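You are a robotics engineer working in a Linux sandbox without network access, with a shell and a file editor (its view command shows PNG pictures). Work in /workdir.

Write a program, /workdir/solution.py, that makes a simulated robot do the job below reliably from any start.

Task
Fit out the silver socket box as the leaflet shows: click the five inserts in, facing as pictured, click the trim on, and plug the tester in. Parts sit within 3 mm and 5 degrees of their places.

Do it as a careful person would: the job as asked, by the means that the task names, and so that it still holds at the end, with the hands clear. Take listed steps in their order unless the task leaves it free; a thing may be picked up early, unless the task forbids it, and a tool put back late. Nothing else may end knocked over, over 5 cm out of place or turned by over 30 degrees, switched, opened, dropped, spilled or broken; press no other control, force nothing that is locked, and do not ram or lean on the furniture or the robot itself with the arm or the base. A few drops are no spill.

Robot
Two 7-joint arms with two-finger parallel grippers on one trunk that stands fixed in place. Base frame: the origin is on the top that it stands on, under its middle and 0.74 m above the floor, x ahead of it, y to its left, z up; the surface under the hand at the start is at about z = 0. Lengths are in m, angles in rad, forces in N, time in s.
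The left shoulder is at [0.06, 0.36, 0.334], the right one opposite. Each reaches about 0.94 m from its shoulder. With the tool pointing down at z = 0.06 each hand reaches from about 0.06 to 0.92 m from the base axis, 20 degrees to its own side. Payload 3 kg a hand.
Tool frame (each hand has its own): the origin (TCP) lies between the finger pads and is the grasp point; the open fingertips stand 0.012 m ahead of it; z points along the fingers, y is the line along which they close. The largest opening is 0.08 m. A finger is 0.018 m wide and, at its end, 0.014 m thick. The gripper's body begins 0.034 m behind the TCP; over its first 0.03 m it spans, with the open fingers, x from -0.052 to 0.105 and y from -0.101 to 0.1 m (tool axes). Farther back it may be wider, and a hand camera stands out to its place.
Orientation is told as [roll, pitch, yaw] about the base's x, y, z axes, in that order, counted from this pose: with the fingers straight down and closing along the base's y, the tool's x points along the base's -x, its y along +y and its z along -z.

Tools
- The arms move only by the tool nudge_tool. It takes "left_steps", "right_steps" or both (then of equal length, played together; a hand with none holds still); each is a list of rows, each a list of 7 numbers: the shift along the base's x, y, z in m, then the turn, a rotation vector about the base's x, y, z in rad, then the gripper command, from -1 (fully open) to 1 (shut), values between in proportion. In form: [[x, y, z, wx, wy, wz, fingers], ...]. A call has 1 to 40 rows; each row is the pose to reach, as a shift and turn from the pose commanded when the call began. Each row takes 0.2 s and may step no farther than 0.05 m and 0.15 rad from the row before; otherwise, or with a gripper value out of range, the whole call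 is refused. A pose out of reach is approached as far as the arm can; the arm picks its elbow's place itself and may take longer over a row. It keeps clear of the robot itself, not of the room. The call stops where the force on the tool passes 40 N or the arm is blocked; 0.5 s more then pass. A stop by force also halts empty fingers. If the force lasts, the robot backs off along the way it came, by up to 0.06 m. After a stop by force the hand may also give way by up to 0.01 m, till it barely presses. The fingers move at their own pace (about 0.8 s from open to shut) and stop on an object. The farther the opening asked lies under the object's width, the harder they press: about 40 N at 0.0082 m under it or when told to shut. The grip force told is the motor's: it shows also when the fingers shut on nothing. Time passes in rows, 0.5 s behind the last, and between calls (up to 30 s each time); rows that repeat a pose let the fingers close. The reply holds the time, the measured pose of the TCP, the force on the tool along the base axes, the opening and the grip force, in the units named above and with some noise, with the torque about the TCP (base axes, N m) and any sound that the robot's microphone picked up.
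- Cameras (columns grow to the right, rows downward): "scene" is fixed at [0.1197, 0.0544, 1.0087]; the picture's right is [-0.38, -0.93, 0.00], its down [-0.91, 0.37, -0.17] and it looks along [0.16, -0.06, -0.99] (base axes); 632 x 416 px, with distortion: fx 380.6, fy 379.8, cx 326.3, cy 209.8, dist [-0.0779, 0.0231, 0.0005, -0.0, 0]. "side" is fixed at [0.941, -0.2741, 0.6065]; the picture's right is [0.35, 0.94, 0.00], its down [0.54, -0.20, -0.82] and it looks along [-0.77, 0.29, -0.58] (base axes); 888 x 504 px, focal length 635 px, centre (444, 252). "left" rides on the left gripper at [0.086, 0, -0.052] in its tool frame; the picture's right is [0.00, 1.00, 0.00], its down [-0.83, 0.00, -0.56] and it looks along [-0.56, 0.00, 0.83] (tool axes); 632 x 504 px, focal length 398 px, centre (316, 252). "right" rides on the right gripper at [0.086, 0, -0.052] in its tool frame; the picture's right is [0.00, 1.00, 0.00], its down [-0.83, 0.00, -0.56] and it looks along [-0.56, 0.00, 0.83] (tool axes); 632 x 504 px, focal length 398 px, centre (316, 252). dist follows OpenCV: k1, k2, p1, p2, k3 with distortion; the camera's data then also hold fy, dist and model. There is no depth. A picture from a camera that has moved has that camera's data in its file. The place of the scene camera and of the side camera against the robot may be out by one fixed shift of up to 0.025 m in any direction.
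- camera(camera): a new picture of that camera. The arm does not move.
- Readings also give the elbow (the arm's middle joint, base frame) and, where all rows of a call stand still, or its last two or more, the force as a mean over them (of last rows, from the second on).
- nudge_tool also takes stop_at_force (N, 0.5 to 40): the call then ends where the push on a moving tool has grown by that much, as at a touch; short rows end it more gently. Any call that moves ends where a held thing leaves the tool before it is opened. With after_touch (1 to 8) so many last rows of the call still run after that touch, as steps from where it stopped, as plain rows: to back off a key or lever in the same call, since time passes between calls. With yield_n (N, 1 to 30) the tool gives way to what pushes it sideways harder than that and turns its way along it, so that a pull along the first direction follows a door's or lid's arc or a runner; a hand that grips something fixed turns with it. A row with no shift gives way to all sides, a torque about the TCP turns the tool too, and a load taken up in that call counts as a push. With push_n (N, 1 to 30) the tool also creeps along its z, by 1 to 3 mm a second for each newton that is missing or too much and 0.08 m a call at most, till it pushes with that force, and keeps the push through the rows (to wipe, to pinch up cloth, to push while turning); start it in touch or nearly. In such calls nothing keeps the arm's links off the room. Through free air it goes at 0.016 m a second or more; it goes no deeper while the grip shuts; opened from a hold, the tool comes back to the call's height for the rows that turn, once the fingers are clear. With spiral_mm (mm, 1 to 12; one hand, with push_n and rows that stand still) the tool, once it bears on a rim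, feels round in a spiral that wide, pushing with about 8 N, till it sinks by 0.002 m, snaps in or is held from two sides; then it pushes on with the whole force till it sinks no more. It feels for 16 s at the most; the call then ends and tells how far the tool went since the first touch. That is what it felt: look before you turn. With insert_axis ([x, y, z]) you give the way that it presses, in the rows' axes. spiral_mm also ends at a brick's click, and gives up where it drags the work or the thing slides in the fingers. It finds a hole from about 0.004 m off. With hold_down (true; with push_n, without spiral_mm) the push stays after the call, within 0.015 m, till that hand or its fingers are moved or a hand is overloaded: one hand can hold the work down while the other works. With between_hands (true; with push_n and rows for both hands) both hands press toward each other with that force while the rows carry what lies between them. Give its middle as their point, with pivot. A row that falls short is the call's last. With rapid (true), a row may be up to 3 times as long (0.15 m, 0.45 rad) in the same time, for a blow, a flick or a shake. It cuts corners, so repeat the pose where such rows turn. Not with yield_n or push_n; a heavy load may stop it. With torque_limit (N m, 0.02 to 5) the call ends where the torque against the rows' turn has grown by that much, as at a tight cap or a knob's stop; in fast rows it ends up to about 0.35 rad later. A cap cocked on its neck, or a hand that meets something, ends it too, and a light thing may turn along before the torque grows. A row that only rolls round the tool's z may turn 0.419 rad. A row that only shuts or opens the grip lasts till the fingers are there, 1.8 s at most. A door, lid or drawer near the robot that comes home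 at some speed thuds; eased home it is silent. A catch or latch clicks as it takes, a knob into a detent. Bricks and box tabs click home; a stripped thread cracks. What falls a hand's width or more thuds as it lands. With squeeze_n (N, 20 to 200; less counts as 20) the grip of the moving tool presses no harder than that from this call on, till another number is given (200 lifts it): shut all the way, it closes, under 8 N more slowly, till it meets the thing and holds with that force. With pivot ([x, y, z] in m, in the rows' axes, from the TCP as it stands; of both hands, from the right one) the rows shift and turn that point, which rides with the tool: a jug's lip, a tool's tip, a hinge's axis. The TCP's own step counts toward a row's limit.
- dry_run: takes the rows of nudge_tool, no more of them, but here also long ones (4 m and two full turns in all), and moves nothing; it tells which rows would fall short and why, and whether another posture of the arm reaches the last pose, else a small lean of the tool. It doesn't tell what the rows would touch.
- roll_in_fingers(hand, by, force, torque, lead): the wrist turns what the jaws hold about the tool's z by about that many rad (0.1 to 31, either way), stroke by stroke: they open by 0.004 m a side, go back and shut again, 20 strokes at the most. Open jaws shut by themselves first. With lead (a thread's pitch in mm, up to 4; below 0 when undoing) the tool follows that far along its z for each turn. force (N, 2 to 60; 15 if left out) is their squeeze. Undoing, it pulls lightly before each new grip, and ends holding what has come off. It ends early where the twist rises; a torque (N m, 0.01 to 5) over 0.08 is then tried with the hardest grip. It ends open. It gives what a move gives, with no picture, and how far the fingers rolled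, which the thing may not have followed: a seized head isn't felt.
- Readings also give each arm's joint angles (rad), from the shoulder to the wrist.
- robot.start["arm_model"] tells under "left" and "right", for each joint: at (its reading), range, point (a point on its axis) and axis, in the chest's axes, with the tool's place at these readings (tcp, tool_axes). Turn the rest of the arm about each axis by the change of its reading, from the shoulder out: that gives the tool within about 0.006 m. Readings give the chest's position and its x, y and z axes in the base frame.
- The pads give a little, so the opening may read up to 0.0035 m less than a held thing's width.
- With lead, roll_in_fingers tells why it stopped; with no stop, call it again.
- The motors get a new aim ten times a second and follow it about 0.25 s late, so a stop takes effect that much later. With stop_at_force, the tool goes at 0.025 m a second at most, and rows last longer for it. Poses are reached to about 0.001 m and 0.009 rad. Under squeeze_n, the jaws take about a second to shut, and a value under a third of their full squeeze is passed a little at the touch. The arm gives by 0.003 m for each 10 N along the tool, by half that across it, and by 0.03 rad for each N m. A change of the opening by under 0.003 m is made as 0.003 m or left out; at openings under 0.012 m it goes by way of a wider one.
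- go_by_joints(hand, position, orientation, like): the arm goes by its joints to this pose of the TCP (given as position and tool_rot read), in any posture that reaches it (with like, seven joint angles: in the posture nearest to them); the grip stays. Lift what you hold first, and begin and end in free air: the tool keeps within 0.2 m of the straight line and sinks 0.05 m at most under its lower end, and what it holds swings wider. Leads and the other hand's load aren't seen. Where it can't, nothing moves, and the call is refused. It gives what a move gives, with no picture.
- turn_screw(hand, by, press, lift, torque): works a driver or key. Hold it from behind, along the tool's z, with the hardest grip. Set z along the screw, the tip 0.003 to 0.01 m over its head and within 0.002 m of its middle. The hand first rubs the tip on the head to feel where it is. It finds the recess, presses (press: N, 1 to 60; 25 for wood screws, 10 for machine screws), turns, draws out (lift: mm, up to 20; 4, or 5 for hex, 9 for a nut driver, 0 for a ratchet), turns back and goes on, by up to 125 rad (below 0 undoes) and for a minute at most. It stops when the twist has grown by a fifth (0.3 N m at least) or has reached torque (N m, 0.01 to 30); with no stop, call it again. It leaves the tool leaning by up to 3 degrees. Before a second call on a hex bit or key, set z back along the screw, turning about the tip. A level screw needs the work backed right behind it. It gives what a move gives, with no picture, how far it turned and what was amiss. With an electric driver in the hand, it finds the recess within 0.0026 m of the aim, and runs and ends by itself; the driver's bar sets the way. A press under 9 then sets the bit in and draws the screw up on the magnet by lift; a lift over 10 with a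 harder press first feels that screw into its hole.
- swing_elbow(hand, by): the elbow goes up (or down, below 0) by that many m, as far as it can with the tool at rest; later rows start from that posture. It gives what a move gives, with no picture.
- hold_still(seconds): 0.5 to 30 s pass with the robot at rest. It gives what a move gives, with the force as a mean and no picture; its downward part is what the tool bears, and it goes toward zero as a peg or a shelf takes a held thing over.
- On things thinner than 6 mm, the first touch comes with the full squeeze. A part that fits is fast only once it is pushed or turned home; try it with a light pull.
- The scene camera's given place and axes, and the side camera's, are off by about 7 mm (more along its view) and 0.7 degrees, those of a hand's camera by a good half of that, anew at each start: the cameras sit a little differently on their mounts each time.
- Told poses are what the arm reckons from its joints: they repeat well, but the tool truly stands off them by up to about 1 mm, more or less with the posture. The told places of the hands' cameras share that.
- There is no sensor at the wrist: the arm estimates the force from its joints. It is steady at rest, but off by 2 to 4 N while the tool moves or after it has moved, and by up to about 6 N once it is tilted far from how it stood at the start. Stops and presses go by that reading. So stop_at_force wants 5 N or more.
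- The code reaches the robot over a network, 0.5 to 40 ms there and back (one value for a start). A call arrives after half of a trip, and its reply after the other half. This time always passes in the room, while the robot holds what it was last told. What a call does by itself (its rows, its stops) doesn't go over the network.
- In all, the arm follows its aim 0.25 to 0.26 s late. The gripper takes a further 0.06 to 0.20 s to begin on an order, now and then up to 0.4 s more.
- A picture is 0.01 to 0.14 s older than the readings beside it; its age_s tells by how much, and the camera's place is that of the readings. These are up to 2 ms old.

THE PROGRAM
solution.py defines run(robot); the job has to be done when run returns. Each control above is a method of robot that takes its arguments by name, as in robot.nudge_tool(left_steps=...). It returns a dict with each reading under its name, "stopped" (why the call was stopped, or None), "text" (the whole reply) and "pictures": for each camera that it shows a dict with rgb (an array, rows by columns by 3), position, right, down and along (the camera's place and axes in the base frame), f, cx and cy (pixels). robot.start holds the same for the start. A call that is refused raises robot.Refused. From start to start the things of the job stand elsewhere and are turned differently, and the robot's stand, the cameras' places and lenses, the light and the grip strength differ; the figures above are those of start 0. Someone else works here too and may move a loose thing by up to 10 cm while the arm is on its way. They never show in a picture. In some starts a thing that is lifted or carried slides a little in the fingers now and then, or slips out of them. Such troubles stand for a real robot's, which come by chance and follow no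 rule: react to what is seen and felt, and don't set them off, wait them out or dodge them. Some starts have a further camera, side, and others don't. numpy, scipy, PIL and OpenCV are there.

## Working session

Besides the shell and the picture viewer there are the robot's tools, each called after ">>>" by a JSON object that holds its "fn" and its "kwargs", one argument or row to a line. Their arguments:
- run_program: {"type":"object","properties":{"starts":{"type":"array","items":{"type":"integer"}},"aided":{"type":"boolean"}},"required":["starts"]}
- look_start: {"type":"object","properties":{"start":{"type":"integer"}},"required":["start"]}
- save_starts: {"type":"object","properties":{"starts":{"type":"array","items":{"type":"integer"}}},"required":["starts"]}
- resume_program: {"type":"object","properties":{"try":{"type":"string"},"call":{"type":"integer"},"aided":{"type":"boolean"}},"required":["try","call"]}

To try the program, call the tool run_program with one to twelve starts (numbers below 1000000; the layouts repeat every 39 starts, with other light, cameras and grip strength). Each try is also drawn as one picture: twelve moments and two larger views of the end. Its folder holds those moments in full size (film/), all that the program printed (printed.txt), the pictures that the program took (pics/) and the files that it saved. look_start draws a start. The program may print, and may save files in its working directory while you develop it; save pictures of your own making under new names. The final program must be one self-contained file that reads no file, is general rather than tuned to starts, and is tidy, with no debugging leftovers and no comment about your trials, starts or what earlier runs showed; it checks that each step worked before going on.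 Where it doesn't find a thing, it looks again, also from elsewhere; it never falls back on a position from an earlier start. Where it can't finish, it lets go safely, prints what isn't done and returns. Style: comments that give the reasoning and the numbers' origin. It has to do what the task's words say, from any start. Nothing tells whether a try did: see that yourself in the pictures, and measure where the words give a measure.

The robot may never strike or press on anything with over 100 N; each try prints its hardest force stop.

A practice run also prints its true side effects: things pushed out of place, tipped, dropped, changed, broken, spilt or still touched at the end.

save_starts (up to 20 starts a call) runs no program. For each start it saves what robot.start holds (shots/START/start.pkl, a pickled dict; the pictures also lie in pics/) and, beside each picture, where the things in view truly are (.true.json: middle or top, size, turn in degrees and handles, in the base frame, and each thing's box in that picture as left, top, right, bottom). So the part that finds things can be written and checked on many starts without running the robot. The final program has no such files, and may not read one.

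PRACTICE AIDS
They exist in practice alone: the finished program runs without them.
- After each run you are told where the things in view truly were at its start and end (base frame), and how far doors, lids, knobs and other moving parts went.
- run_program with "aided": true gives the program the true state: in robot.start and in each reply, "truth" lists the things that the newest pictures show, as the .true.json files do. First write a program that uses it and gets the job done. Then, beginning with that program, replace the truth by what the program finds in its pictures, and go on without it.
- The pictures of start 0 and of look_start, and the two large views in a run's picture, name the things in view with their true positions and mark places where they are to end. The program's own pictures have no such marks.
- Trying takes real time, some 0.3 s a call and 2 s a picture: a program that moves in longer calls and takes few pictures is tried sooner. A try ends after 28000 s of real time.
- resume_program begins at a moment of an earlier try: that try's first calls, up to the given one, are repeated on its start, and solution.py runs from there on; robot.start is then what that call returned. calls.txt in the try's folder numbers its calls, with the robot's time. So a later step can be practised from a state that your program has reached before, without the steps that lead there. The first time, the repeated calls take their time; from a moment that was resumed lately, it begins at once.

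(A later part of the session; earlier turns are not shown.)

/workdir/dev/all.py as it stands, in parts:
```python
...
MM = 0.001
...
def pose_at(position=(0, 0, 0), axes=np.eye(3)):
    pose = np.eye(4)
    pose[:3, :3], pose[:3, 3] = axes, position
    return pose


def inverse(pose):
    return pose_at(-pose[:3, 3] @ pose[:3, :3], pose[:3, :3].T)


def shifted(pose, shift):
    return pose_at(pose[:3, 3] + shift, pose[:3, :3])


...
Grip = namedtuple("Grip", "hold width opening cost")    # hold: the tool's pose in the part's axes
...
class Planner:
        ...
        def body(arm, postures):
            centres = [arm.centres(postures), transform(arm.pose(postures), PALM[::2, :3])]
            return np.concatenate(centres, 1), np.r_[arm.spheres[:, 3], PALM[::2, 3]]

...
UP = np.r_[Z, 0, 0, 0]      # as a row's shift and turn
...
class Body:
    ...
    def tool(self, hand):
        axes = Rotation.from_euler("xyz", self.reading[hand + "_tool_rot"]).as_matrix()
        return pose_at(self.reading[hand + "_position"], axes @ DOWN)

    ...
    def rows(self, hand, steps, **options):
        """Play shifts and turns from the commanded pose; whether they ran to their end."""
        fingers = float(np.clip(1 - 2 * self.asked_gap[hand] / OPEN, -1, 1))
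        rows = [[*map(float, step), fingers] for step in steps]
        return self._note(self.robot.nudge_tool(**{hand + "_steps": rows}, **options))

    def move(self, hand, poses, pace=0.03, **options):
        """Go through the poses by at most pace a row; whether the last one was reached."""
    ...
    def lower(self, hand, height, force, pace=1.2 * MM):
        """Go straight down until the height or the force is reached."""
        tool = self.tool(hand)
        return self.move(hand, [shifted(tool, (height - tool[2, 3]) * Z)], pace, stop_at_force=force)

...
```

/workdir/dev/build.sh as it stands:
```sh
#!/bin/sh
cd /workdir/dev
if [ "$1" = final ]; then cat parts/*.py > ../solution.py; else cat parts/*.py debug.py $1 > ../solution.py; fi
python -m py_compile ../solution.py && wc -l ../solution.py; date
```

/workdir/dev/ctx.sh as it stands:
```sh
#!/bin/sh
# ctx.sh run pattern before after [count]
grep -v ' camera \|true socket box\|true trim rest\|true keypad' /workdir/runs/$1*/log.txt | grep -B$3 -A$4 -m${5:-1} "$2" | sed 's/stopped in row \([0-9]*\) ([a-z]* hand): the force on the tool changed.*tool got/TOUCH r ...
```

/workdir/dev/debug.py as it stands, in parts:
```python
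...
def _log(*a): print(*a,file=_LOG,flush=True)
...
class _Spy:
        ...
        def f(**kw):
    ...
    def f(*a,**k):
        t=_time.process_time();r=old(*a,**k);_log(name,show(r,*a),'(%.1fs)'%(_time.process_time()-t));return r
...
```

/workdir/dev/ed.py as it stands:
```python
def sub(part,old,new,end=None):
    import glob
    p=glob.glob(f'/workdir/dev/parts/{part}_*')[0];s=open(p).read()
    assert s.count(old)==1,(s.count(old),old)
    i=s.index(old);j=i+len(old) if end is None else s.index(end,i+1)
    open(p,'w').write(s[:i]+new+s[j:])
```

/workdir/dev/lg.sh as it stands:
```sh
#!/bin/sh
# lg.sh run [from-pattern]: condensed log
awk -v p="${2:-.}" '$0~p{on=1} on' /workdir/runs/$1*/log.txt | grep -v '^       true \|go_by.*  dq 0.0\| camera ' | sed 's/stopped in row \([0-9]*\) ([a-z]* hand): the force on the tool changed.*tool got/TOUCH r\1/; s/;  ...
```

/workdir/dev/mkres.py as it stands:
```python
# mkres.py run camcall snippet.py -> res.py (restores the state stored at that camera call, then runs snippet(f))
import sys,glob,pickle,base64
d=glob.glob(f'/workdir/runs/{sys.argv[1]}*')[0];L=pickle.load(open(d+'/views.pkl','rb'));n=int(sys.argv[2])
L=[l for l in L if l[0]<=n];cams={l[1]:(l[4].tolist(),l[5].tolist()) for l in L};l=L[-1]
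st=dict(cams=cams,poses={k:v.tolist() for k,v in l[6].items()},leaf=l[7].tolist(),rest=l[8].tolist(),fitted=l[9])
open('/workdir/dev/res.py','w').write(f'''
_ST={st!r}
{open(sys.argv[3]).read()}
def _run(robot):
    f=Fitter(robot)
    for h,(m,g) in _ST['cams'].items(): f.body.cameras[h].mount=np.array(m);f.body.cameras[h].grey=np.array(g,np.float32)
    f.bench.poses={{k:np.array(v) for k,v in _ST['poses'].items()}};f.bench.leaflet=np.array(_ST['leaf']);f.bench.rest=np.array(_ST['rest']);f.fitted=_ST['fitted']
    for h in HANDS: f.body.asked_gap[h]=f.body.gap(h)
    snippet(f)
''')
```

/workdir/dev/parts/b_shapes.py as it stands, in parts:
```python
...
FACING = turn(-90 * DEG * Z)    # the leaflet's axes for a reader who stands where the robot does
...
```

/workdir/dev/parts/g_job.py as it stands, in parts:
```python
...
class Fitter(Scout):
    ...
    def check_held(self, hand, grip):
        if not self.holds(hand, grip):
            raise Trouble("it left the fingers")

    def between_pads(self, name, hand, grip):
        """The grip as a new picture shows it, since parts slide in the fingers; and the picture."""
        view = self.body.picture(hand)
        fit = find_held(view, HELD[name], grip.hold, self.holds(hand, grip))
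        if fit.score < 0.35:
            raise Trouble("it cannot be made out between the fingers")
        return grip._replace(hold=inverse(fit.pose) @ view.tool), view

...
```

```bash
cd /workdir/dev; grep -n 'passed\|overload\|40 N' ../runs/029*/log.txt | cut -c1-330; ./ctx.sh 029_start24 'TROUBLE' 12 6 3
```

```text
../runs/029_start14/log.txt:495:  #263 t503 nudge l [300.2  27.4  77.5] [  0.4  -0.7 -90.1] F [-0.9 -0.7  0.1] gap 36.0 stopped in row 17 (left hand): the force on the tool passed its limit at 42 N (the readings are from after the stop); the commanded pose is now the measured one HEARD snap 
../runs/029_start22/log.txt:228:  #116 t226 nudge r [300.7 124.2  54.6] [ 0.  -0.2 90.1] F [ 1.9 -0.7  0.4] gap 44.1 stopped in row 2 (right hand): the force on the tool passed its limit at 40 N (the readings are from after the stop); the commanded pose is now the measured one  
../runs/029_start22/log.txt:513:  #282 t542 nudge r [300.5 176.1  78.1] [  0.    0.2 -90.1] F [ 1.8 -2.1  0.6] gap 36.0 stopped in row 20 (right hand): the force on the tool passed its limit at 41 N (the readings are from after the stop); the commanded pose is now the measured one  
../runs/029_start23/log.txt:489:  #270 t516 nudge r [250.2  76.5  78.1] [ 0.  -0.4 89.9] F [-1.  -1.1  1. ] gap 36.1 stopped in row 19 (right hand): the force on the tool passed its limit at 41 N (the readings are from after the stop); the commanded pose is now the measured one HEARD snap 
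../runs/029_start24/log.txt:243:  #120 t229 nudge r [300.5 -25.2  54.7] [  0.   0. -90.] F [ 1.9 -1.7  4.1] gap 44.1 stopped in row 2 (right hand): the force on the tool passed its limit at 106 N (the readings are from after the stop); the commanded pose is now the measured one  
../runs/029_start24/log.txt:573:  #310 t607 nudge l [300.2  27.2  79. ] [  0.   -0.6 -90.1] F [-1.8  2.5  0.8] gap 36.0 stopped in row 19 (left hand): the force on the tool passed its limit at 41 N (the readings are from after the stop); the commanded pose is now the measured one  
../runs/029_start6/log.txt:550:  #306 t570 nudge r [301.   26.6  78.7] [ -0.1  -0.3 -90.1] F [ 0.9 -0.3  2.8] gap 36.0 stopped in row 14 (right hand): the force on the tool passed its limit at 42 N (the readings are from after the stop); the commanded pose is now the measured one  
refit white insert 0.87 [300. 27.2 30.8 0. 0. -89.9] d[ 0.2 0.3 -1.4 0. -0. 0.1] 
find_seated white insert 0.87 [300. 27. 31. 0. -0. -90.] d[-0. 0.2 -0. -0. -0. -0. ] 
===== black insert
next_move black insert right take [ 416.4 -399.1 39. -180. 0. 3.9] goal [300.1 -25.2 31. 0. 0. -90. ] slack 0.018000000000000002 open 0.061 
 #95 t184 go_by r [ 417.1 -189.4 98.3] [ 4.9 -1.2 137.1] F [ 2.5 -0.3 -0.3] gap 79.8 dq 0.02
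 #96 t187 go_by r [ 416.8 -399.6 113.5] [ -0.3 -0.1 -175.9] F [ 1.8 -0.4 -1.4] gap 79.8 dq 0.04
refit black insert 0.86 [ 416.2 -399.4 19. -0. 0. 3.3] d[-0.3 -0.3 -0. -0. -0. -0.6] 
 #98 t188 nudge r [ 417. -399.4 113.5] [ -0.2 -0.2 -176. ] F [ 1.9 -0.3 -1.5] gap 60.9 
 #99 t190 nudge r [ 415.5 -399.6 74.8] [ 0. 0.2 -176.6] F [ 3. -1.4 0.3] gap 60.9 
 true black socket insert (0.44, -0.458, 0.019, -176.0, 0)
 #100 t193 nudge r [ 416.3 -398.6 50.3] [ 0.5 -0.1 -176.7] F [ 1.2 -1.7 0.5] gap 60.9 TOUCH r10 
 true black socket insert (0.44, -0.457, 0.019, -176.0, 0)
TROUBLE the fingers did not get round it
 #101 t196 nudge r [ 416. -398.1 110.2] [ 0.4 -0.1 -176.7] F [ 1.1 -1.6 -0.8] gap 60.9 
 #102 t198 go_by r [ 448.3 -399.3 250.8] [ 0.1 14.2 -179.7] F [ 1.1 -1.7 -0.8] gap 60.9 dq 0.02
 #103 t199 nudge r [ 448.5 -399.1 250.7] [ 0.1 14.2 180. ] F [ 1. -1.3 -1.1] gap 79.8 
find black insert False 0.80 [ 439.2 -458. 18.9 0.1 0.1 4.1] 
refit black insert 0.00 [300.1 -25.2 31. 0. 0. -90. ] d[0. 0. 0. 0. 0. 0.] 
refit black insert 0.00 [300.1 -77.2 31. 0. 0. -90. ] d[0. 0. 0. 0. 0. 0.] 
--
refit trim 0.94 [300.1 -25.8 46.4 -0. 0.2 -89.9] d[ 0.1 -0.7 0.4 0.2 0. 0.1] 
refit trim 0.94 [300.1 -25.8 46.4 0. -0.2 90.1] d[ 0.1 -0.5 -1. 0.2 0. 0.2] 
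find_seated trim 0.94 [300.1 -25.4 46.8 0. -0. 90. ] d[ 0. -0.3 0.8 0. -0. 180. ] 
===== tester
next_move tester left take [ 231.7 -114.5 33.8 180. 0. 13.2] goal [150. -40. 17.8 90. -0. 135. ] slack 0 open 0.051 (3.9s)
 #226 t432 go_by l [ 232. -114.9 109.1] [ -0.1 -0.1 -167. ] F [-1. 1.1 1.7] gap 79.8 dq 0.01
refit stand 0.80 [ 245.7 -245.6 12.5 -0. 0. 91. ] d[ 1.8 0.3 0. -0. -0. 1. ] 
refit tester 0.72 [ 232.4 -114.3 19.1 88.4 -2.6 -166.9] d[ 0.7 0.2 1.3 1. 2.9 -0.1] 
 #228 t434 nudge l [ 232.2 -114.6 109.1] [ 0. -0.1 -166.8] F [-0.9 1.2 1.7] gap 50.7 
 #229 t436 nudge l [ 234.3 -114.7 69.4] [ -1.5 -2.2 -166.8] F [-2.6 2.7 0.4] gap 50.7 
 #230 t439 nudge l [ 233.6 -115.3 35.4] [ -1.7 -2.6 -166.9] F [-1.8 2.2 -0.3] gap 50.7 
find_held tester 0.19 d[-7.8 -1. 0.6 -0. 0. -0. ] 
TROUBLE it cannot be made out between the fingers
 #232 t443 nudge l [ 236.8 -115.7 95.1] [ -1.7 -2.6 -166.8] F [-1.1 2. 0.6] gap 50.7 
 #233 t444 go_by l [ 264.1 -113.9 250.3] [ 0. 14. -179.8] F [0.3 2.3 1.4] gap 50.7 dq 0.07
 #234 t446 nudge l [ 264.1 -114. 250.2] [ 0. 14. -179.8] F [0.3 2.2 1.4] gap 79.8 
find tester False 0.57 [ 231.3 -114. 17.7 90. -0. -165.5] 
refit tester 0.00 [301.3 27.7 65.7 9.5 1.3 -91.3] d[ 1.2 0.9 -2.8 1.2 -9.5 -1.4] 
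find_seated tester 0.00 [300. 26.8 67.2 0. 0. -90. ] d[-0. -0. -1.3 0. -0. 0. ] 
--
 #253 t489 go_by r [ 384.2 -140.6 279.1] [ 1. 22.1 23.5] F [ 2.6 -3. -1.2] gap 53.4 dq 0.02
 #254 t490 go_by r [190. 0.6 72.6] [ 0.1 45. 45.2] F [ 2.7 -2.3 -1.2] gap 53.4 dq 0.03
 #255 t492 nudge r [190.1 0.5 72.6] [ 0.1 45. 45.2] F [ 2.7 -2.1 -1.1] gap 80.1 
refit tester 0.92 [149.4 -40. 17.8 89.9 -0. 135.9] d[-0.6 -0. 0. 0.1 -0.1 0.9] 
 #257 t494 nudge r [190.1 0.5 72.6] [ 0.1 45. 45.2] F [ 2.8 -2.1 -1.1] gap 56.1 
 #258 t496 nudge r [169.4 -19.4 45.3] [ 0.2 45. 45.7] F [ 4.5 -3.2 -0.3] gap 56.1 
 #259 t499 nudge r [152.8 -37.3 19.8] [-0.3 44.9 45.7] F [ 4.3 -1.1 -0.8] gap 56.1 
find_held tester 0.82 d[ 1.4 0.6 -0.7 0. -0. 0. ] 
 #261 t500 nudge r [153. -37. 20.] [-0.2 44.9 45.7] F [ 4.4 -1.1 -0.7] gap 39.9 
 true yellow socket tester (0.143, -0.047, 0.018, 136.0, 90)
 #262 t503 nudge r [175.2 -27.6 90. ] [-0.1 31.1 66.8] F [ 3.6 -2.7 -1. ] gap 10.2 stopped in row 12 (right hand): the held thing left the tool 
 true yellow socket tester (0.159, -0.01, 0.018, 149.0, 90)
TROUBLE it left the fingers
 #263 t504 nudge r [175.2 -27.6 90. ] [-0.1 31. 66.8] F [ 3.5 -2.6 -1.2] gap 48.0 
 #264 t507 nudge r [186.7 0.4 141.3] [-0.1 31. 66.8] F [ 2.9 -1.9 -0.5] gap 48.0 
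 #265 t510 go_by r [150.4 -54.4 250.6] [ 0. 14.3 45. ] F [ 3.2 -1.8 0.2] gap 48.0 dq 0.01
 #266 t511 nudge r [150.5 -54.3 250.5] [ 0. 14.3 45. ] F [ 3.2 -1.7 -0.2] gap 79.8 
find tester False 0.62 [164.9 -1.4 17.7 90. -0. 151.3] 
refit tester 0.00 [298.2 27.2 69.5 -8.6 -0.1 -88.3] d[-1.8 0.3 1. -0.3 8.6 1.6] 
```

```bash
cd /workdir/dev; ./ctx.sh 029_start24 'at 106 N' 22 22; echo; ./ctx.sh 029_start22 'at 40 N' 16 12;  grep -h -B1 -A1 'sank\|spiral\|felt' ../runs/02[2349]*/log.txt | grep -v true | cut -c1-250
```

```text
 #107 t204 nudge r [ 439.6 -458.3 114. ] [ -0.4 -0.1 -175.7] F [ 1.6 -2.3 -1.2] gap 60.9 
 #108 t207 nudge r [ 440.6 -457.5 73.3] [ 0.3 0.1 -176.1] F [ 2.8 -1.3 -0.7] gap 60.9 
 #109 t210 nudge r [ 440.6 -458.1 39.4] [ 0.3 0.1 -175.7] F [ 2.6 -0.9 -1.8] gap 60.9 
find_held black insert 0.88 d[ 0. -0.6 0.9 0. -0. 0. ] 
 #111 t212 nudge r [ 440.5 -458.3 39.5] [ 0.3 0.1 -175.7] F [ 2.7 -1.1 -2.1] gap 44.1 
 true black socket insert (0.44, -0.458, 0.019, -176.0, 0)
 #112 t220 nudge r [300.3 -25. 108.3] [ 0. 0. -90.1] F [ 1.7 -3. -2.2] gap 44.1 
 true black socket insert (0.3, -0.025, 0.088, -90.0, 0)
 true black socket insert (0.3, -0.025, 0.087, -90.0, 0)
find_held black insert 0.89 d[ 0.2 0.4 -0. 0. -0. -0. ] 
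box_in [-0.1 0.3 -0.4 -0. 0. 0. ] 
 #114 t222 nudge r [300.1 -25. 84.5] [ 0. 0. -89.6] F [ 0.8 -1.3 -1.8] gap 44.1 
 true black socket insert (0.3, -0.025, 0.064, -90.0, 0)
find_held black insert 0.81 d[ 0. 0. -0. 0. -0. -0.] 
box_in [ 0.1 0.3 -0. -0.1 -0. -0. ] 
 #116 t222 nudge r [300.2 -25.4 84.5] [ 0. -0.1 -89.6] F [ 0.9 -1.2 -1.8] gap 44.1 
 #117 t223 nudge r [300.4 -24.6 84.2] [ 0. -0.1 -90.1] F [ 2. -1.9 0.5] gap 44.1 
 true black socket insert (0.3, -0.024, 0.064, -90.0, 0)
 #118 t224 nudge r [300.5 -24.7 84.2] [ 0. -0.1 -90.1] F [ 1.9 -1.9 0.3] gap 44.1 
 true black socket insert (0.3, -0.025, 0.064, -90.0, 0)
 #119 t226 nudge r [300.5 -24.6 79.3] [ 0. 0. -90.1] F [ 1.5 -1.1 0.1] gap 44.1 TOUCH r7 
 true black socket insert (0.3, -0.025, 0.059, -90.0, 0)
 #120 t229 nudge r [300.5 -25.2 54.7] [ 0. 0. -90.] F [ 1.9 -1.7 4.1] gap 44.1 stopped in row 2 (right hand): the force on the tool passed its limit at 106 N (the reading
 true black socket insert (0.3, -0.025, 0.034, -90.0, 0)
 #121 t231 nudge r [300.5 -25.3 54.7] [ 0.1 0. -90.1] F [ 3.1 0.1 -0.5] gap 53.1 
 true black socket insert (0.3, -0.025, 0.032, -90.0, 0)
 #122 t234 nudge r [300.4 -25. 114.2] [ 0.1 0. -90.2] F [ 2.8 -2.2 -1.3] gap 53.1 
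 #123 t235 go_by r [300.5 -25.1 118.5] [ 0.1 0. -90.1] F [ 2.4 -1.4 -0.1] gap 53.1 dq 0.04
 #124 t236 nudge r [300.5 -25.1 118.5] [ 0.1 0. -90.1] F [ 2.6 -1.5 -0.3] gap 80.1 
box_in [-0. 0. -0.2 -0.2 -0. 0. ] 
refit black insert 0.88 [300.1 -25.8 31.4 0. 0.1 -89.7] d[ 0.1 -0.7 0.4 0.1 -0. 0.3] 
refit black insert 0.88 [300.1 -25.8 31.4 -0. -0.1 90.3] d[ 0.1 -0.7 -2.4 0.1 -0. 0.3] 
find_seated black insert 0.89 [300.1 -25.4 31.9 -0. 0. -89.9] d[ 0.1 -0.2 0.9 0. 0. 0. ] 
 #126 t238 nudge r [300.5 -25.1 118.5] [ 0.1 0. -90.1] F [ 2.8 -1.4 -0.3] gap 53.1 
 #127 t240 nudge r [299.9 -25.2 92. ] [ 0. 0. -89.7] F [ 3.4 -1.6 -1.9] gap 53.1 
 #128 t243 nudge r [299.9 -24.9 56.9] [ -0.1 -0.5 -89.7] F [ 2.8 -1.3 0.4] gap 53.1 
 #129 t244 nudge r [300.2 -25. 57. ] [ -0.1 -0.5 -90.2] F [ 3.3 -2.9 -0.4] gap 43.8 
 #130 t249 nudge r [300.3 -24.8 55.4] [ -0.1 -0.5 -90.2] F [ 0.4 -3. -0.6] gap 43.8 TOUCH r19 HEARD snap 
 true black socket insert (0.3, -0.025, 0.031, -90.0, 0)
 #131 t250 nudge r [299.3 -24.5 55.8] [ -0.1 -0.5 -90.2] F [ 2. -2.9 -1.9] gap 52.8 
 #132 t253 nudge r [300.1 -24.5 115.8] [ -0.1 -0.5 -90.2] F [ 2.6 -2.1 -0.7] gap 52.8 
 #133 t254 go_by r [299.8 -21.2 120.3] [ 0. 4.1 -90.1] F [ 2. -1.8 0. ] gap 52.8 dq 0.01
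 #134 t255 nudge r [300.3 -21.8 120.3] [ 0.2 4.3 -90.1] F [ 1.4 -1.6 -0.6] gap 79.8 
box_in [ 0.2 -0.2 -0.1 -0.2 -0. 0. ] 
refit black insert 0.94 [300. -25.6 30.3 0. 0. -90. ] d[-0. -0.5 -0.7 0. -0. -0. ] 

 #107 t216 nudge r [301.5 123.7 84. ] [-0.1 -0.1 89.8] F [ 2. -0.4 0.2] gap 44.1 
 true black socket insert (0.301, 0.124, 0.064, -90.0, 1)
find_held black insert 0.88 d[-0. 0. -0. -0. -0. -0.] 
box_in [ 0.3 -0.2 -0.2 0. -0. -0.1] 
 #109 t217 nudge r [301.3 124.5 84.1] [-0.1 -0.1 89.8] F [ 1.7 -0.6 -0.2] gap 44.1 
 true black socket insert (0.301, 0.125, 0.064, -90.0, 1)
 #110 t218 nudge r [301.6 124.1 84.2] [-0.1 -0.1 89.8] F [ 1.7 -0.3 -0.2] gap 44.1 
 #111 t218 nudge r [300.5 123.7 83.9] [-0.1 -0.2 89.8] F [ 2.1 -0.1 -0.4] gap 44.1 
 true black socket insert (0.3, 0.124, 0.064, -90.0, 1)
 #112 t219 nudge r [300.6 123.7 83.9] [-0.1 -0.1 89.8] F [ 2.1 -0.2 -0.6] gap 44.1 
 #113 t220 nudge r [301.3 124.5 84. ] [-0.1 -0.1 89.8] F [ 1.7 -0.7 -1.3] gap 44.1 
 true black socket insert (0.3, 0.125, 0.065, -90.0, 1)
 #114 t220 nudge r [301.3 124.5 84.1] [-0.1 -0.1 89.8] F [ 1.7 -0.7 -1.3] gap 44.1 
 true black socket insert (0.301, 0.125, 0.065, -90.0, 1)
 #115 t223 nudge r [301. 124.6 78.4] [-0.1 0. 90.2] F [ 0. -1.7 0.3] gap 44.1 TOUCH r9 
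 true black socket insert (0.3, 0.125, 0.059, -90.0, 0)
 #116 t226 nudge r [300.7 124.2 54.6] [ 0. -0.2 90.1] F [ 1.9 -0.7 0.4] gap 44.1 stopped in row 2 (right hand): the force on the tool passed its limit at 40 N (the readin
 true black socket insert (0.3, 0.125, 0.035, -90.0, 1)
 #117 t227 nudge r [300.6 124.2 54.6] [ 0. -0.2 90.1] F [ 1.5 -0.4 0.9] gap 53.1 
 true black socket insert (0.3, 0.125, 0.032, -90.0, 0)
 #118 t230 nudge r [300.4 123.7 114.6] [ 0. -0.2 90.1] F [ 1.8 -1. -2.2] gap 53.1 
 #119 t231 go_by r [300.2 124.5 119.3] [ 0. -0.2 90.1] F [ 1.5 0.1 -2.7] gap 53.1 dq 0.01
 #120 t232 nudge r [300.2 124.5 119.2] [ 0. -0.2 90.1] F [ 1.6 0.2 -2.5] gap 80.1 
box_in [ 0.4 -0.3 0.1 0. -0. -0.1] 
refit black insert 0.91 [300.1 125.2 31.1 -0. -0. -90.3] d[-0.1 0.4 0.1 -0. 0. -0.3] 
refit black insert 0.91 [300.1 125.2 31.1 -0. -0. -90.3] d[-0.1 0.4 -3.3 -0. 0. -0.3] 
find_seated black insert 0.92 [300.1 124.9 31.5 0. -0. -90. ] d[-0.1 0.2 0.5 -0. -0. -0. ] 
 #122 t234 nudge r [300.2 124.5 119.2] [ 0. -0.2 90.1] F [ 1.5 0.1 -2.5] gap 53.1 
 #123 t236 nudge r [300.6 124.6 92.7] [-0.1 0.3 90. ] F [ 2.2 -0.5 0.7] gap 53.1 
  #165 t332 nudge r [ 300.4 -129.    56.5] [ 0.  14.1 89.7] F [ 0.6  0.8 -1.3] gap 44.2 stopped in row 2 (right hand): it sank and bears again, or is held from two sides; the commanded pose is now the measured one  
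--
  #200 t396 nudge l [299.9 -25.6  57.7] [  0.1   0.1 -90.5] F [ 1.7  1.6 -0.3] gap 56.9 stopped in row 2 (left hand): it sank and bears again, or is held from two sides; the commanded pose is now the measured one  
--
  #219 t430 nudge l [299.9 -20.4  56.1] [  0.1  -0.4 -90.6] F [ 0.2 -0.9 -0.6] gap 57.1 stopped in row 2 (left hand): it sank and bears again, or is held from two sides; the commanded pose is now the measured one  
--
  #489 t903 nudge r [300.5 -23.4  56.1] [ 0.  -0.2 90. ] F [ 0.6 -0.6  3.4] gap 57.1 stopped in row 2 (right hand): it sank and bears again, or is held from two sides; the commanded pose is now the measured one  
--
  #49 t94 nudge r [299.4 228.5  53.9] [ -0.1  -0.1 -89.2] F [-1.3 -1.   0.3] gap 44.0 stopped in row 2 (right hand): it sank and bears again, or is held from two sides; the commanded pose is now the measured one  
--
  #114 t219 nudge l [299.9 124.5  63.7] [  -1.2  -14.  -179.6] F [ 2.9 -1.   1.3] gap 44.3 stopped in row 2 (left hand): it sank and bears again, or is held from two sides; the commanded pose is now the measured one  
--
  #211 t407 nudge r [300.  124.9  56.3] [  0.  -15.4 -89.3] F [-1.7  0.2  0.7] gap 57.0 stopped in row 2 (right hand): it sank and bears again, or is held from two sides; the commanded pose is now the measured one  
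--
  #41 t83 nudge l [ 299.5 -129.3   54.5] [ -0.2   0.  -90.8] F [-0.2  1.5  0.8] gap 44.1 stopped in row 2 (left hand): it sank and bears again, or is held from two sides; the commanded pose is now the measured one  
--
  #223 t478 nudge l [299.6 -76.9  54.4] [  0.    0.  -89.9] F [-0.8  4.2  7.1] gap 44.1 stopped in row 2 (left hand): it sank and bears again, or is held from two sides; the commanded pose is now the measured one  
--
  #334 t703 nudge r [299.8 -26.2  54.4] [ 0.   0.  89.8] F [0.3 1.2 0.1] gap 44.1 stopped in row 2 (right hand): it sank and bears again, or is held from two sides; the commanded pose is now the measured one  
--
  #41 t85 nudge l [ 300.1 -130.5   56. ] [  0.  -14.4  90.8] F [-0.5 -0.3  0.4] gap 44.3 stopped in row 2 (left hand): it sank and bears again, or is held from two sides; the commanded pose is now the measured one  
--
  #117 t219 nudge l [261.6  24.1  63.5] [  -1.4  -15.  -179.6] F [ 0.4 -0.6  0.7] gap 44.2 stopped in row 2 (left hand): it sank and bears again, or is held from two sides; the commanded pose is now the measured one  
--
  #151 t280 nudge l [249.8 -27.9  54.5] [ 0.  -0.1 89.7] F [ 1.   0.7 -0.5] gap 44.0 stopped in row 2 (left hand): it sank and bears again, or is held from two sides; the commanded pose is now the measured one  
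--
  #167 t312 nudge l [300.  -28.   54.8] [  0.1   0.6 -89.7] F [ 0.5  0.2 -0.4] gap 44.2 stopped in row 2 (left hand): it sank and bears again, or is held from two sides; the commanded pose is now the measured one  
--
  #81 t165 nudge r [300.2 176.2  61.7] [  -1.4    0.2 -180. ] F [ 1.8 -1.3  0.7] gap 44.1 stopped in row 2 (right hand): it sank and bears again, or is held from two sides; the commanded pose is now the measured one  
--
  #192 t372 nudge r [247.7 -80.7  63.5] [ -3.2  46.5 177.2] F [-0.5 -0.7  1.2] gap 44.4 stopped in row 2 (right hand): it sank and bears again, or is held from two sides; the commanded pose is now the measured one  
--
  #209 t385 nudge l [ 301.5 -128.1   54.2] [ 0.2  0.  90.1] F [ 0.6 -0.4  0.7] gap 44.2 stopped in row 2 (left hand): it sank and bears again, or is held from two sides; the commanded pose is now the measured one  
```

```bash
cd /workdir/dev; grep -h -m2 'force on the tool changed' ../runs/029_start24/log.txt | cut -c60-400; cat > e1.py <<'EOF'
from ed import sub
sub('f','''    def withdraw(''','''    def feel(self, hand):
        """Rub a part that stands on a rim round a widening spiral, until a wall catches it.

        The arm's spring presses it with about 6 N and lets it sink 2 mm at most. The robot's own
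        spiral would run on down a deep seat and strike the fingertips on the box."""
        angles, radii = np.arange(40) * 0.85, np.linspace(0.5, 3.2, 40) * MM
        self.rows(hand, np.outer((-1, -2), MM * UP))
        self.rows(hand, np.c_[radii * np.cos(angles), radii * np.sin(angles), np.zeros((40, 4))],
                  stop_at_force=8)

    def withdraw(''')
sub('g','''                body.rows(hand, np.zeros((2, 6)), push_n=10, spiral_mm=3, insert_axis=[0, 0, -1])
''','''                body.feel(hand)
                self.check_held(hand, grip)
                body.lower(hand, release, 10)
''')
EOF
python e1.py; cat > sn1.py <<'EOF'
def snippet(f):
    b=f.body;h='right';b.asked_gap[h]=0;rg=np.random.default_rng(0);t=b.tool(h);t[:3,3]=(.3004,-.0252,.083)
    grip=Grip(inverse(pose_at((.3,-.025,.063),FACING))@t,.045,.06,0)
    for k in range(14):
        b.move(h,[shifted(b.tool(h),(.083-b.tool(h)[2,3])*Z)],.003)
        a=rg.uniform(0,6.3);r=rg.uniform(.7,2.2)*MM;_log('TRY',r*1000,a)
        b.move(h,[shifted(t,(r*np.cos(a),r*np.sin(a),0))])
        grip=f.between_pads('black insert',h,grip)[0]
        if not b.lower(h,.070,10):
            b.feel(h);b.lower(h,.070,10)
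EOF
python mkres.py 029_start24 115 sn1.py; ./build.sh res.py
```

```text
-0.8  1.3  0.6] gap 43.8 stopped in row 21 (left hand): the force on the tool changed by as much as was asked; the commanded pose now lies on the row's line, as far along as the tool got HEARD snap 
 2.4 -2.8 -0.6] gap 43.8 stopped in row 24 (right hand): the force on the tool changed by as much as was asked; the commanded pose now lies on the row's line, as far along as the tool got HEARD snap 
2067 ../solution.py
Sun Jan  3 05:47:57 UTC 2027
```

>>> {"fn": "resume_program", "kwargs": {
  "try": "029_start24",
  "call": 119
}}

```text
start 24: the program ran to its end; ended at 336 s after 77 calls; force stops 0; side effects: power black is still touched; picture: runs/030_start24/film.png
truly, at the start (base frame, m): red breaker insert middle [0.322, -0.312, 0.019], turned 90.0 degrees; white socket insert middle [0.204, 0.005, 0.019], turned 9.0 degrees; black socket insert middle [0.416, -0.399, 0.019], turned -177.0 degrees; blue charger insert middle [0.378, 0.236, 0.019], turned 2.0 degrees; green network insert middle [0.188, 0.259, 0.019], turned -26.0 degrees; black trim frame middle [0.384, -0.134, 0.016], turned -87.0 degrees; yellow socket tester middle [0.234, -0.124, 0.018], turned -166.0 degrees; socket box leaflet middle [0.682, 0.059, 0.133], turned -87.0 degrees; trim rest middle [0.384, -0.134, 0.006], turned -87.0 degrees; tester stand middle [0.245, -0.245, 0.013], turned -90.0 degrees
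truly, at the end (base frame, m): red breaker insert middle [0.3, 0.079, 0.031], turned -90.0 degrees; white socket insert middle [0.3, 0.027, 0.031], turned 90.0 degrees; black socket insert middle [0.304, -0.024, 0.061], turned -90.0 degrees; blue charger insert middle [0.378, 0.236, 0.019], turned 2.0 degrees; green network insert middle [0.188, 0.259, 0.019], turned -26.0 degrees; black trim frame middle [0.384, -0.134, 0.016], turned -87.0 degrees; yellow socket tester middle [0.234, -0.124, 0.018], turned -166.0 degrees; trim rest middle [0.384, -0.134, 0.006], turned -87.0 degrees; tester stand middle [0.245, -0.245, 0.013], turned -90.0 degrees; socket box leaflet middle [0.682, 0.059, 0.133], turned -87.0 degrees
```

```bash
cd /workdir/dev; ./lg.sh 030
```

```text
 #1 t228 nudge r [300.5 -25.1 82.8] [ -0.1 -0.1 -90.1] F [ 3.6 -1.9 -1.6] gap 44.1 
TRY 1.1046800706458055 4.012858630125162
 #2 t229 nudge r [299.3 -25.7 83.7] [ -0.1 -0.1 -90.1] F [ 3.1 -1.4 -2. ] gap 44.1 
find_held black insert 0.81 d[ 0. 0. 0.6 0. -0. -0. ] 
 #4 t232 nudge r [300.1 -25.5 70.6] [ 0.2 0.3 -89.8] F [4.3 3.4 0.6] gap 44.1 
 #5 t234 nudge r [299.8 -25.9 81.9] [ 0. 0.1 -90. ] F [ 2.5 -2.5 -2.3] gap 44.1 
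TRY 0.7247914532927936 0.25813320079802654
 #6 t235 nudge r [301. -24.9 82.6] [ 0. 0.1 -90. ] F [ 1.9 -1.8 -1.3] gap 44.1 
find_held black insert 0.86 d[-0. -0. -0. 0. -0. -0.] 
 #8 t237 nudge r [300.6 -24.8 78.9] [ 0.1 0.1 -90. ] F [ 1.7 -2.2 0. ] gap 44.1 TOUCH r6 
 #9 t238 nudge r [300.9 -25.2 77.4] [ 0. 0.1 -90. ] F [ 2.2 -1.4 -0.1] gap 44.1 
 #10 t245 nudge r [300.8 -24.4 76.7] [ -0.4 -0.6 -89.9] F [ 2.3 -4.4 -0.5] gap 44.1 TOUCH r33 
 #11 t246 nudge r [300.8 -24.7 70. ] [ -0.3 -0.5 -89.9] F [ 0.4 -6.4 1.6] gap 44.1 
 #12 t248 nudge r [301.2 -22.7 83.4] [ -0.2 -0.1 -89.9] F [ 1.4 -2.2 -1.2] gap 44.1 
TRY 2.0691333659165827 5.123602506961716
 #13 t249 nudge r [300.5 -27. 82.8] [ -0.2 -0.1 -89.9] F [ 2.6 -2.4 -1.3] gap 44.1 
find_held black insert 0.82 d[-0. 0. -0. -0. 0. 0.] 
 #15 t251 nudge r [300.4 -26.3 79.8] [ 0.2 0.2 -90.2] F [2.2 0.3 1. ] gap 44.1 TOUCH r7 
 #16 t252 nudge r [300.7 -26.2 79.7] [ 0.2 0.2 -90.2] F [0.8 1.8 5.6] gap 44.1 
 #17 t256 nudge r [300.6 -25.5 77.7] [ 0. 0.3 -90. ] F [-1. 1. -2.] gap 44.1 TOUCH r16 
 #18 t258 nudge r [300.6 -25.6 70. ] [ 0. 0.2 -90. ] F [-1.9 3.2 1.7] gap 44.1 
 #19 t259 nudge r [302.8 -26.8 82. ] [ 0.2 0.1 -90.2] F [ 2.6 -2.6 -0.9] gap 44.1 
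TRY 1.7942448414759977 3.821805387333233
 #20 t260 nudge r [298.9 -26.2 83.5] [ 0. -0.4 -90.2] F [ 2.3 -1.1 -0.5] gap 44.1 
find_held black insert 0.84 d[ 0. 0. 0. 0. -0. -0.] 
 #22 t262 nudge r [299.4 -25.4 79.6] [ 0.1 -0.4 -90.2] F [ 3.3 -0.3 -0.9] gap 44.1 TOUCH r8 
 #23 t263 nudge r [299.5 -25.8 79.6] [ 0.1 -0.4 -90.2] F [5.9 0.2 4.3] gap 44.1 
 #24 t267 nudge r [299.9 -25.6 77.4] [ 0.2 -0.3 -90.1] F [ 1.8 0.3 -2.2] gap 44.1 TOUCH r15 
 #25 t269 nudge r [299.8 -25.6 69.9] [ 0.3 -0.1 -90.1] F [3.9 3.1 1.3] gap 44.1 
 #26 t270 nudge r [300.1 -26.1 82.4] [ 0. -0.5 -90.1] F [ 0.9 -0.7 -3.1] gap 44.1 
TRY 2.1026086356816522 3.424837446232164
 #27 t271 nudge r [298.6 -26. 83.2] [ -0.4 0.2 -90.1] F [ 2.5 -0.3 -1. ] gap 44.1 
find_held black insert 0.88 d[ 0.5 0. -0.1 0. 1. -0. ] 
 #29 t274 nudge r [299.9 -26. 71.1] [ -0.1 0.2 -90.1] F [ 7.7 -1.1 0. ] gap 44.1 
 #30 t275 nudge r [298.3 -26.5 81.9] [ -0.4 0.1 -90.1] F [ 4.2 -2.1 -0.5] gap 44.1 
TRY 0.7041077502552221 5.139877390965652
 #31 t276 nudge r [301.3 -25.3 82.7] [ 0.1 0. -90.1] F [ 2.9 -3.5 -1.1] gap 44.1 
find_held black insert 0.90 d[-0. -0. 0. -0. 0. -0.] 
 #33 t278 nudge r [300.6 -25.8 78.2] [ 0.1 -0.1 -90.1] F [ 1.4 -2.6 -1.9] gap 44.1 TOUCH r8 
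 #34 t279 nudge r [300.7 -25.8 77. ] [ 0.1 0. -90.1] F [ 2.9 -1.2 -2.3] gap 44.1 
 #35 t284 nudge r [300.9 -26.1 76.3] [ -0.4 0. -90.1] F [-1.4 -0.9 0.2] gap 44.1 TOUCH r24 
 #36 t286 nudge r [300.6 -25.3 70.7] [ -0.2 -0.3 -90.1] F [-3.4 -3. 1.9] gap 44.1 
 #37 t288 nudge r [303.2 -25.6 82.8] [ 0.2 -0.2 -90.1] F [ 1.4 -1.9 -2.3] gap 44.1 
TRY 0.7503783629581965 5.401646942501687
 #38 t288 nudge r [300.7 -25.6 82.8] [ 0.1 -0.2 -90.1] F [ 2.4 -1.4 -1.8] gap 44.1 
find_held black insert 0.88 d[-0. 0. 0. -0. 0. 0.] 
 #40 t291 nudge r [300.3 -25.8 70. ] [ 0.1 -0.2 -90.1] F [ 0.5 -1.3 0.3] gap 44.1 
 #41 t293 nudge r [300.9 -25.8 83. ] [ -0.1 -0.2 -90.1] F [ 2.5 -2.3 -0.3] gap 44.1 
TRY 0.9634834309038386 4.596829312508648
 #42 t294 nudge r [299.6 -26.6 82.6] [ -0.1 -0.1 -90.1] F [ 2.7 -2. -0.1] gap 44.1 
find_held black insert 0.88 d[-0. 0. 0. 0. -0. 0.] 
 #44 t296 nudge r [300.2 -26. 70.7] [ -0.1 -0.1 -90.1] F [ 1.9 -1. -1.5] gap 44.1 
 #45 t298 nudge r [300.1 -26.5 82.7] [ -0.1 -0.2 -90.1] F [ 3.3 0.6 -1.4] gap 44.1 
TRY 1.5121918303736377 5.438027210804285
 #46 t299 nudge r [301.7 -25.6 83.7] [ 0.1 0.3 -90.1] F [ 2.3 -1.7 -1.1] gap 44.1 
find_held black insert 0.88 d[ 0. -0. 0. 0. -0. -0.] 
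 #48 t302 nudge r [300.8 -26.1 69.5] [ -0.1 0.3 -90.1] F [0.4 0.8 0.6] gap 44.1 
 #49 t304 nudge r [301.5 -26.7 83. ] [ 0. 0.3 -90. ] F [ 2.8 -0.3 -3.5] gap 44.1 
TRY 1.3340308317964877 1.8881849103855242
 #50 t304 nudge r [299.8 -23.2 82.8] [ -0.1 -0.2 -90.1] F [ 3.3 -0.9 -2.5] gap 44.1 
find_held black insert 0.86 d[-0.2 -0. -0.1 0. -0. -0. ] 
 #52 t306 nudge r [300.3 -24.1 80.3] [ -0.1 -0.2 -90.1] F [ 3.5 -1.2 -1.6] gap 44.1 TOUCH r4 
 #53 t307 nudge r [299.8 -23.9 80. ] [ 0. -0.3 -90.1] F [ 1.9 -5.3 6.5] gap 44.1 
 #54 t309 nudge r [300.6 -24.5 79.5] [ -0.1 -0.2 -90.1] F [ 2. -4.1 2.6] gap 44.1 TOUCH r9 
 #55 t310 nudge r [300.6 -25. 79.1] [ -0.1 -0.2 -90.1] F [ 1.7 -1.4 -1.2] gap 44.1 TOUCH r3 
 #56 t311 nudge r [300.6 -24.1 82.7] [ -0.1 -0.2 -90. ] F [ 2.5 -0.7 -0.8] gap 44.1 
TRY 0.8864249147493459 0.1784139282164167
 #57 t312 nudge r [301.2 -25.5 83.5] [ -0.1 -0.2 -90.1] F [ 2.3 0. -0.1] gap 44.1 
find_held black insert 0.88 d[ 0.1 0. -0.2 -0. -0. -0. ] 
 #59 t315 nudge r [300.8 -25.2 69.6] [ -0.3 -0.3 -90. ] F [-1.5 -2.6 0.6] gap 44.1 
 #60 t317 nudge r [301.5 -24.8 83. ] [ -0.1 -0.2 -90.1] F [ 1. -3. -1.1] gap 44.1 
TRY 1.670784267361375 4.224933812569871
 #61 t317 nudge r [299.4 -27. 82.9] [ -0.1 -0.2 -90.1] F [ 1.2 -1. -1.1] gap 44.1 
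find_held black insert 0.86 d[-0. 0. 0. 0. -0. 0.] 
 #63 t320 nudge r [299.9 -25.8 71. ] [ 0.1 0.1 -90. ] F [3.5 2.4 1.9] gap 44.1 
 #64 t322 nudge r [299.6 -27.6 82.3] [ 0. -0.1 -90. ] F [ 1.9 -2.7 -1.8] gap 44.1 
TRY 1.2755163313928253 3.8769262023318993
 #65 t323 nudge r [299.9 -25.9 82.9] [ 0. -0.1 -90. ] F [ 1.6 -1.3 -1.8] gap 44.1 
find_held black insert 0.82 d[-0. 0. 0. 0. 0. -0.] 
 #67 t326 nudge r [299.8 -25.9 70.3] [ 0.1 -0.1 -90. ] F [ 2.7 -2.6 1.6] gap 44.1 
 #68 t327 nudge r [298.9 -25.4 82.6] [ 0. -0.1 -90. ] F [ 2.6 -1.8 -0.2] gap 44.1 
TRY 2.1712530081643453 6.282422595472029
 #69 t328 nudge r [303.2 -25.6 83.4] [ 0. -0.1 -90. ] F [ 1.9 -2.6 -1.8] gap 44.1 
find_held black insert 0.82 d[ 0. 0. 0. 0. -0. 0.] 
 #71 t330 nudge r [303.1 -25.6 81.6] [ 0. -0.1 -90. ] F [ 2.9 -0.7 -1.9] gap 44.1 TOUCH r5 
 #72 t330 nudge r [303. -25.4 81.4] [ 0.2 -0.3 -90.1] F [ 1.4 -1.1 5.7] gap 44.1 
 #73 t335 nudge r [304.2 -24.7 81.2] [ 0.1 -0.2 -90.1] F [ 1.6 -3.4 2.4] gap 44.1 TOUCH r18 
 #74 t336 nudge r [304.3 -24.2 81.1] [ 0. -0.1 -90.1] F [ 3.9 -2.7 0. ] gap 44.1 TOUCH r4 
```

```bash
cd /workdir/dev; cat > e1.py <<'EOF'
from ed import sub
sub('f','''    def feel(''','''    def wiggle(self, hand):
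        """Circle a part that hangs on its seat's rim while bearing down, so that it slips in.

        The arm's spring presses with 13 N at most and lets it sink by only 4 mm. The robot's own
        spiral would run on down a deep seat and strike the fingertips on the box."""
        share = np.linspace(0.05, 1, 20)
        radius, angle = 1.6 * MM * np.sin(np.pi * share), 6 * np.pi * share
        shifts = np.c_[radius * np.cos(angle), radius * np.sin(angle), -4 * MM * np.sqrt(share)]
        self.rows(hand, np.c_[shifts, np.zeros((20, 3))])

''','    def withdraw(')
sub('g','body.feel(hand)','body.wiggle(hand)')
EOF
python e1.py; sed -i 's/b.feel/b.wiggle/; s/(.7,2.2)/(1,3)/' sn1.py; python mkres.py 029_start24 115 sn1.py; ./build.sh res.py
```

```text
2067 ../solution.py
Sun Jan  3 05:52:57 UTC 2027
```

>>> {"fn": "resume_program", "kwargs": {
  "try": "029_start24",
  "call": 119
}}

```text
start 24: the program ran to its end; ended at 347 s after 77 calls; force stops 0; side effects: power black is still touched; picture: runs/031_start24/film.png
truly, at the start (base frame, m): red breaker insert middle [0.322, -0.312, 0.019], turned 90.0 degrees; white socket insert middle [0.204, 0.005, 0.019], turned 9.0 degrees; black socket insert middle [0.416, -0.399, 0.019], turned -177.0 degrees; blue charger insert middle [0.378, 0.236, 0.019], turned 2.0 degrees; green network insert middle [0.188, 0.259, 0.019], turned -26.0 degrees; black trim frame middle [0.384, -0.134, 0.016], turned -87.0 degrees; yellow socket tester middle [0.234, -0.124, 0.018], turned -166.0 degrees; socket box leaflet middle [0.682, 0.059, 0.133], turned -87.0 degrees; trim rest middle [0.384, -0.134, 0.006], turned -87.0 degrees; tester stand middle [0.245, -0.245, 0.013], turned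 -90.0 degrees
truly, at the end (base frame, m): red breaker insert middle [0.3, 0.079, 0.031], turned -90.0 degrees; white socket insert middle [0.3, 0.027, 0.031], turned 90.0 degrees; black socket insert middle [0.304, -0.024, 0.061], turned -90.0 degrees; blue charger insert middle [0.378, 0.236, 0.019], turned 2.0 degrees; green network insert middle [0.188, 0.259, 0.019], turned -26.0 degrees; black trim frame middle [0.384, -0.134, 0.016], turned -87.0 degrees; yellow socket tester middle [0.234, -0.124, 0.018], turned -166.0 degrees; trim rest middle [0.384, -0.134, 0.006], turned -87.0 degrees; tester stand middle [0.245, -0.245, 0.013], turned -90.0 degrees; socket box leaflet middle [0.682, 0.059, 0.133], turned -87.0 degrees
```

```bash
cd /workdir/dev; ./lg.sh 031 | sed 's/nudge r//; s/gap 44.1//; s/find_held black insert//' | cut -c1-80 | tr -d '\n' | sed 's/TRY/\nTRY/g; s/\[ *-\?[01]\.[0-9]* *-\?[01]\.[0-9]* *-[89][09]\.[0-9 ]*\]//g; s/#[0-9]* t[0-9]*//g'
```

```text
   [300.5 -25.1 82.8]  F [ 3.6 -1.9 -1.7]  
TRY 1.5395734275277406 4.012858630125162   [298.9 -26.2 83.2]  F [ 2. -1.1 -1.2]   0.83 d[-0.1 0.1 0.5 0. -0. -0. ]    [300.1 -25.6 70.9]  F [3.1 1.6 0.4]     [299.5 -26.2 82.4]  F [ 2.5 -1.7 -0.4]  
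TRY 1.0330552710570582 0.25813320079802654   [301. -25.2 82.3]  F [ 2.8 -2.1 -0.3]   0.85 d[-0. 0. 0. 0. 0. -0.]    [300.8 -24.6 79.1]  F [ 2.8 -1.8 -0.7]  TOUCH r6    [301.1 -24.9 75.4]  F [-0.5 -1.4 0.1]     [300.7 -25.2 69.7]  F [-0.4 -2. 0.8]     [301.4 -25.2 83.4]  F [ 2.9 -2. -1.6]  
TRY 2.8255111545554437 5.123602506961716   [301.2 -28.1 83.2]  F [ 2.7 -2.6 -0.8]   0.87 d[ 0. 0. 0. 0. -0. -0.]    [301.3 -27. 80.5]  F [ 1.3 -0.1 2.2]  TOUCH r6    [300.4 -26. 77.1]  F [1.2 6.2 0.5]     [300.4 -25.6 69.7]  F [1.8 6.1 1.5]     [301.6 -27.7 82. ]  F [ 2.9 -1. -2.1]  
TRY 2.458993121967997 3.821805387333233   [298.4 -26.7 83. ]  F [ 3.1 0.9 -2.1]   0.83 d[ 0.7 0. -0.1 0. 2.3 -0. ]    [299.8 -26.6 71.6]  F [9.8 0. 0.1]     [298.3 -26.4 81.2]  F [ 0.3 -1. -3. ]  
TRY 2.870144847575537 3.424837446232164   [297.7 -26.3 83.1]  F [ 1.7 -1.3 -1.4]   0.81 d[-0. 0. 0. -0. -0. 0.]    [299.4 -25.6 80.3]  F [ 5. -2.9 0. ]  TOUCH r6    [299.8 -26.2 77.1]  F [ 8.6 -0.5 0.9]     [299.8 -26.5 70.2]  F [ 9.7 1.2 -0.2]     [297.8 -26.6 82. ]  F [ 5.1 -0.4 0.2]  
TRY 1.0054770003402962 5.139877390965652   [300.4 -25.5 82.7]  F [ 3. -1.2 -1.9]   0.86 d[-0.1 0.1 0.3 -0. -0. 0. ]    [300.5 -26. 78.7]  F [ 3.1 -2.9 -2.2]  TOUCH r6    [300.2 -26.3 75. ]  F [ 1.2 -2.2 -1. ]     [300.2 -26.3 70. ]  F [ 1.9 -2.9 -0.2]     [300.3 -25.9 82.7]  F [ 2.1 -0.1 -0.8]  
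TRY 1.0671711506109287 5.401646942501687   [301.2 -26.5 83.5]  F [ 3.4 -0.7 -1. ]   0.84 d[ 0. 0. 0. -0. 0. -0.]    [300.4 -26. 69.8]  F [-2.2 -2.3 0.1]     [302. -25.8 82.7]  F [ 2.8 -1.4 -0.9]  
TRY 1.351311241205118 4.596829312508648   [299.5 -26. 83.6]  F [ 3.7 -0.6 -1.1]   0.87 d[-0.2 -0. -0.2 -0. -0.9 0. ]    [300. -26.1 69.8]  F [ 2.4 -1.4 -0.3]     [299.8 -26.6 82.5]  F [ 1. -0.3 -1.6]  
TRY 2.0829224404981836 5.438027210804285   [301.9 -27.4 83.2]  F [ 1.4 -1.3 -2. ]   0.86 d[ 0. 0. 0. 0. -0. -0.]    [301. -26.6 79.7]  F [ 1.1 -1.1 -1.1]  TOUCH r6    [300.4 -26.3 76.2]  F [-1.2 -1. 0. ]     [300.2 -25.9 69.9]  F [-2.3 0.9 1. ]     [301.5 -26.6 82.4]  F [ 2.2 -0.3 -2. ]  
TRY 1.845374442395317 1.8881849103855242   [300. -23.5 83.2]  F [ 2.4 -0.8 -1.3]   0.82 d[-0. 0. 0. -0. 0. 0.]    [300.7 -24.5 79.5]  F [ 2.5 -1.2 -1.7]  TOUCH r6    [300.4 -24.8 78.9]  F [ 2.4 -8.7 11.8]     [300.3 -24.5 79.1]  F [ 1.8 -4.7 2.4]  TOUCH r3    [300.3 -23.2 82.2]  F [ 1.7 -2.3 0.1]  
TRY 1.2485665529991279 0.1784139282164167   [301.2 -25.4 83.6]  F [ 2. 0.1 -1.5]   0.79 d[-0.2 -0. -0.3 -0. -0. 0. ]    [300.5 -25.7 70.1]  F [-0.6 1.1 -0.2]     [301.1 -25.2 82.7]  F [ 1.1 -0.9 -1.7]  
TRY 2.2943790231485 4.224933812569871   [299.4 -27. 82.6]  F [ 1.6 -1.7 -2.7]   0.87 d[-0.1 0. -0.1 -0. -0.7 -0. ]    [299.6 -26.5 79.5]  F [2.7 1.4 0.9]  TOUCH r7    [299.9 -26. 75.5]  F [ 5.4 3.3 -0.8]     [299.9 -25.9 70.7]  F [4.9 2.7 1.6]     [299.5 -28. 81. ]  F [ 2.7 -1.8 -2.5]  
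TRY 1.7673551085237669 3.8769262023318993   [299.1 -26.4 83.5]  F [ 0.6 -2.4 -0.1]   0.87 d[ 0.5 0. 0.1 -0. 1.5 -0. ]    [299.7 -26. 78.2]  F [ 1.8 -3. 1.8]  TOUCH r8    [299.9 -26.1 74.3]  F [ 4.4 -4.1 -1.4]     [299.8 -26.2 70.6]  F [ 5.3 -3.8 1.4]     [298.9 -26. 82.5]  F [ 2.8 -1.2 -3.3]  
TRY 2.96167067755246 6.282422595472029   [303.4 -24.5 83. ]  F [ 1.9 0.4 -1.4]   0.87 d[ 0. -0. 0. -0. 0. 0.]    [303.3 -24.6 81.8]  F [ 3.6 -1.1 -1.9]  TOUCH r5    [303.7 -24.6 80.9]  F [ 1.7 -0.6 9.5]     [303.7 -24.4 80.7]  F [ 1.1 -1.9 0.1]  TOUCH r3 
```

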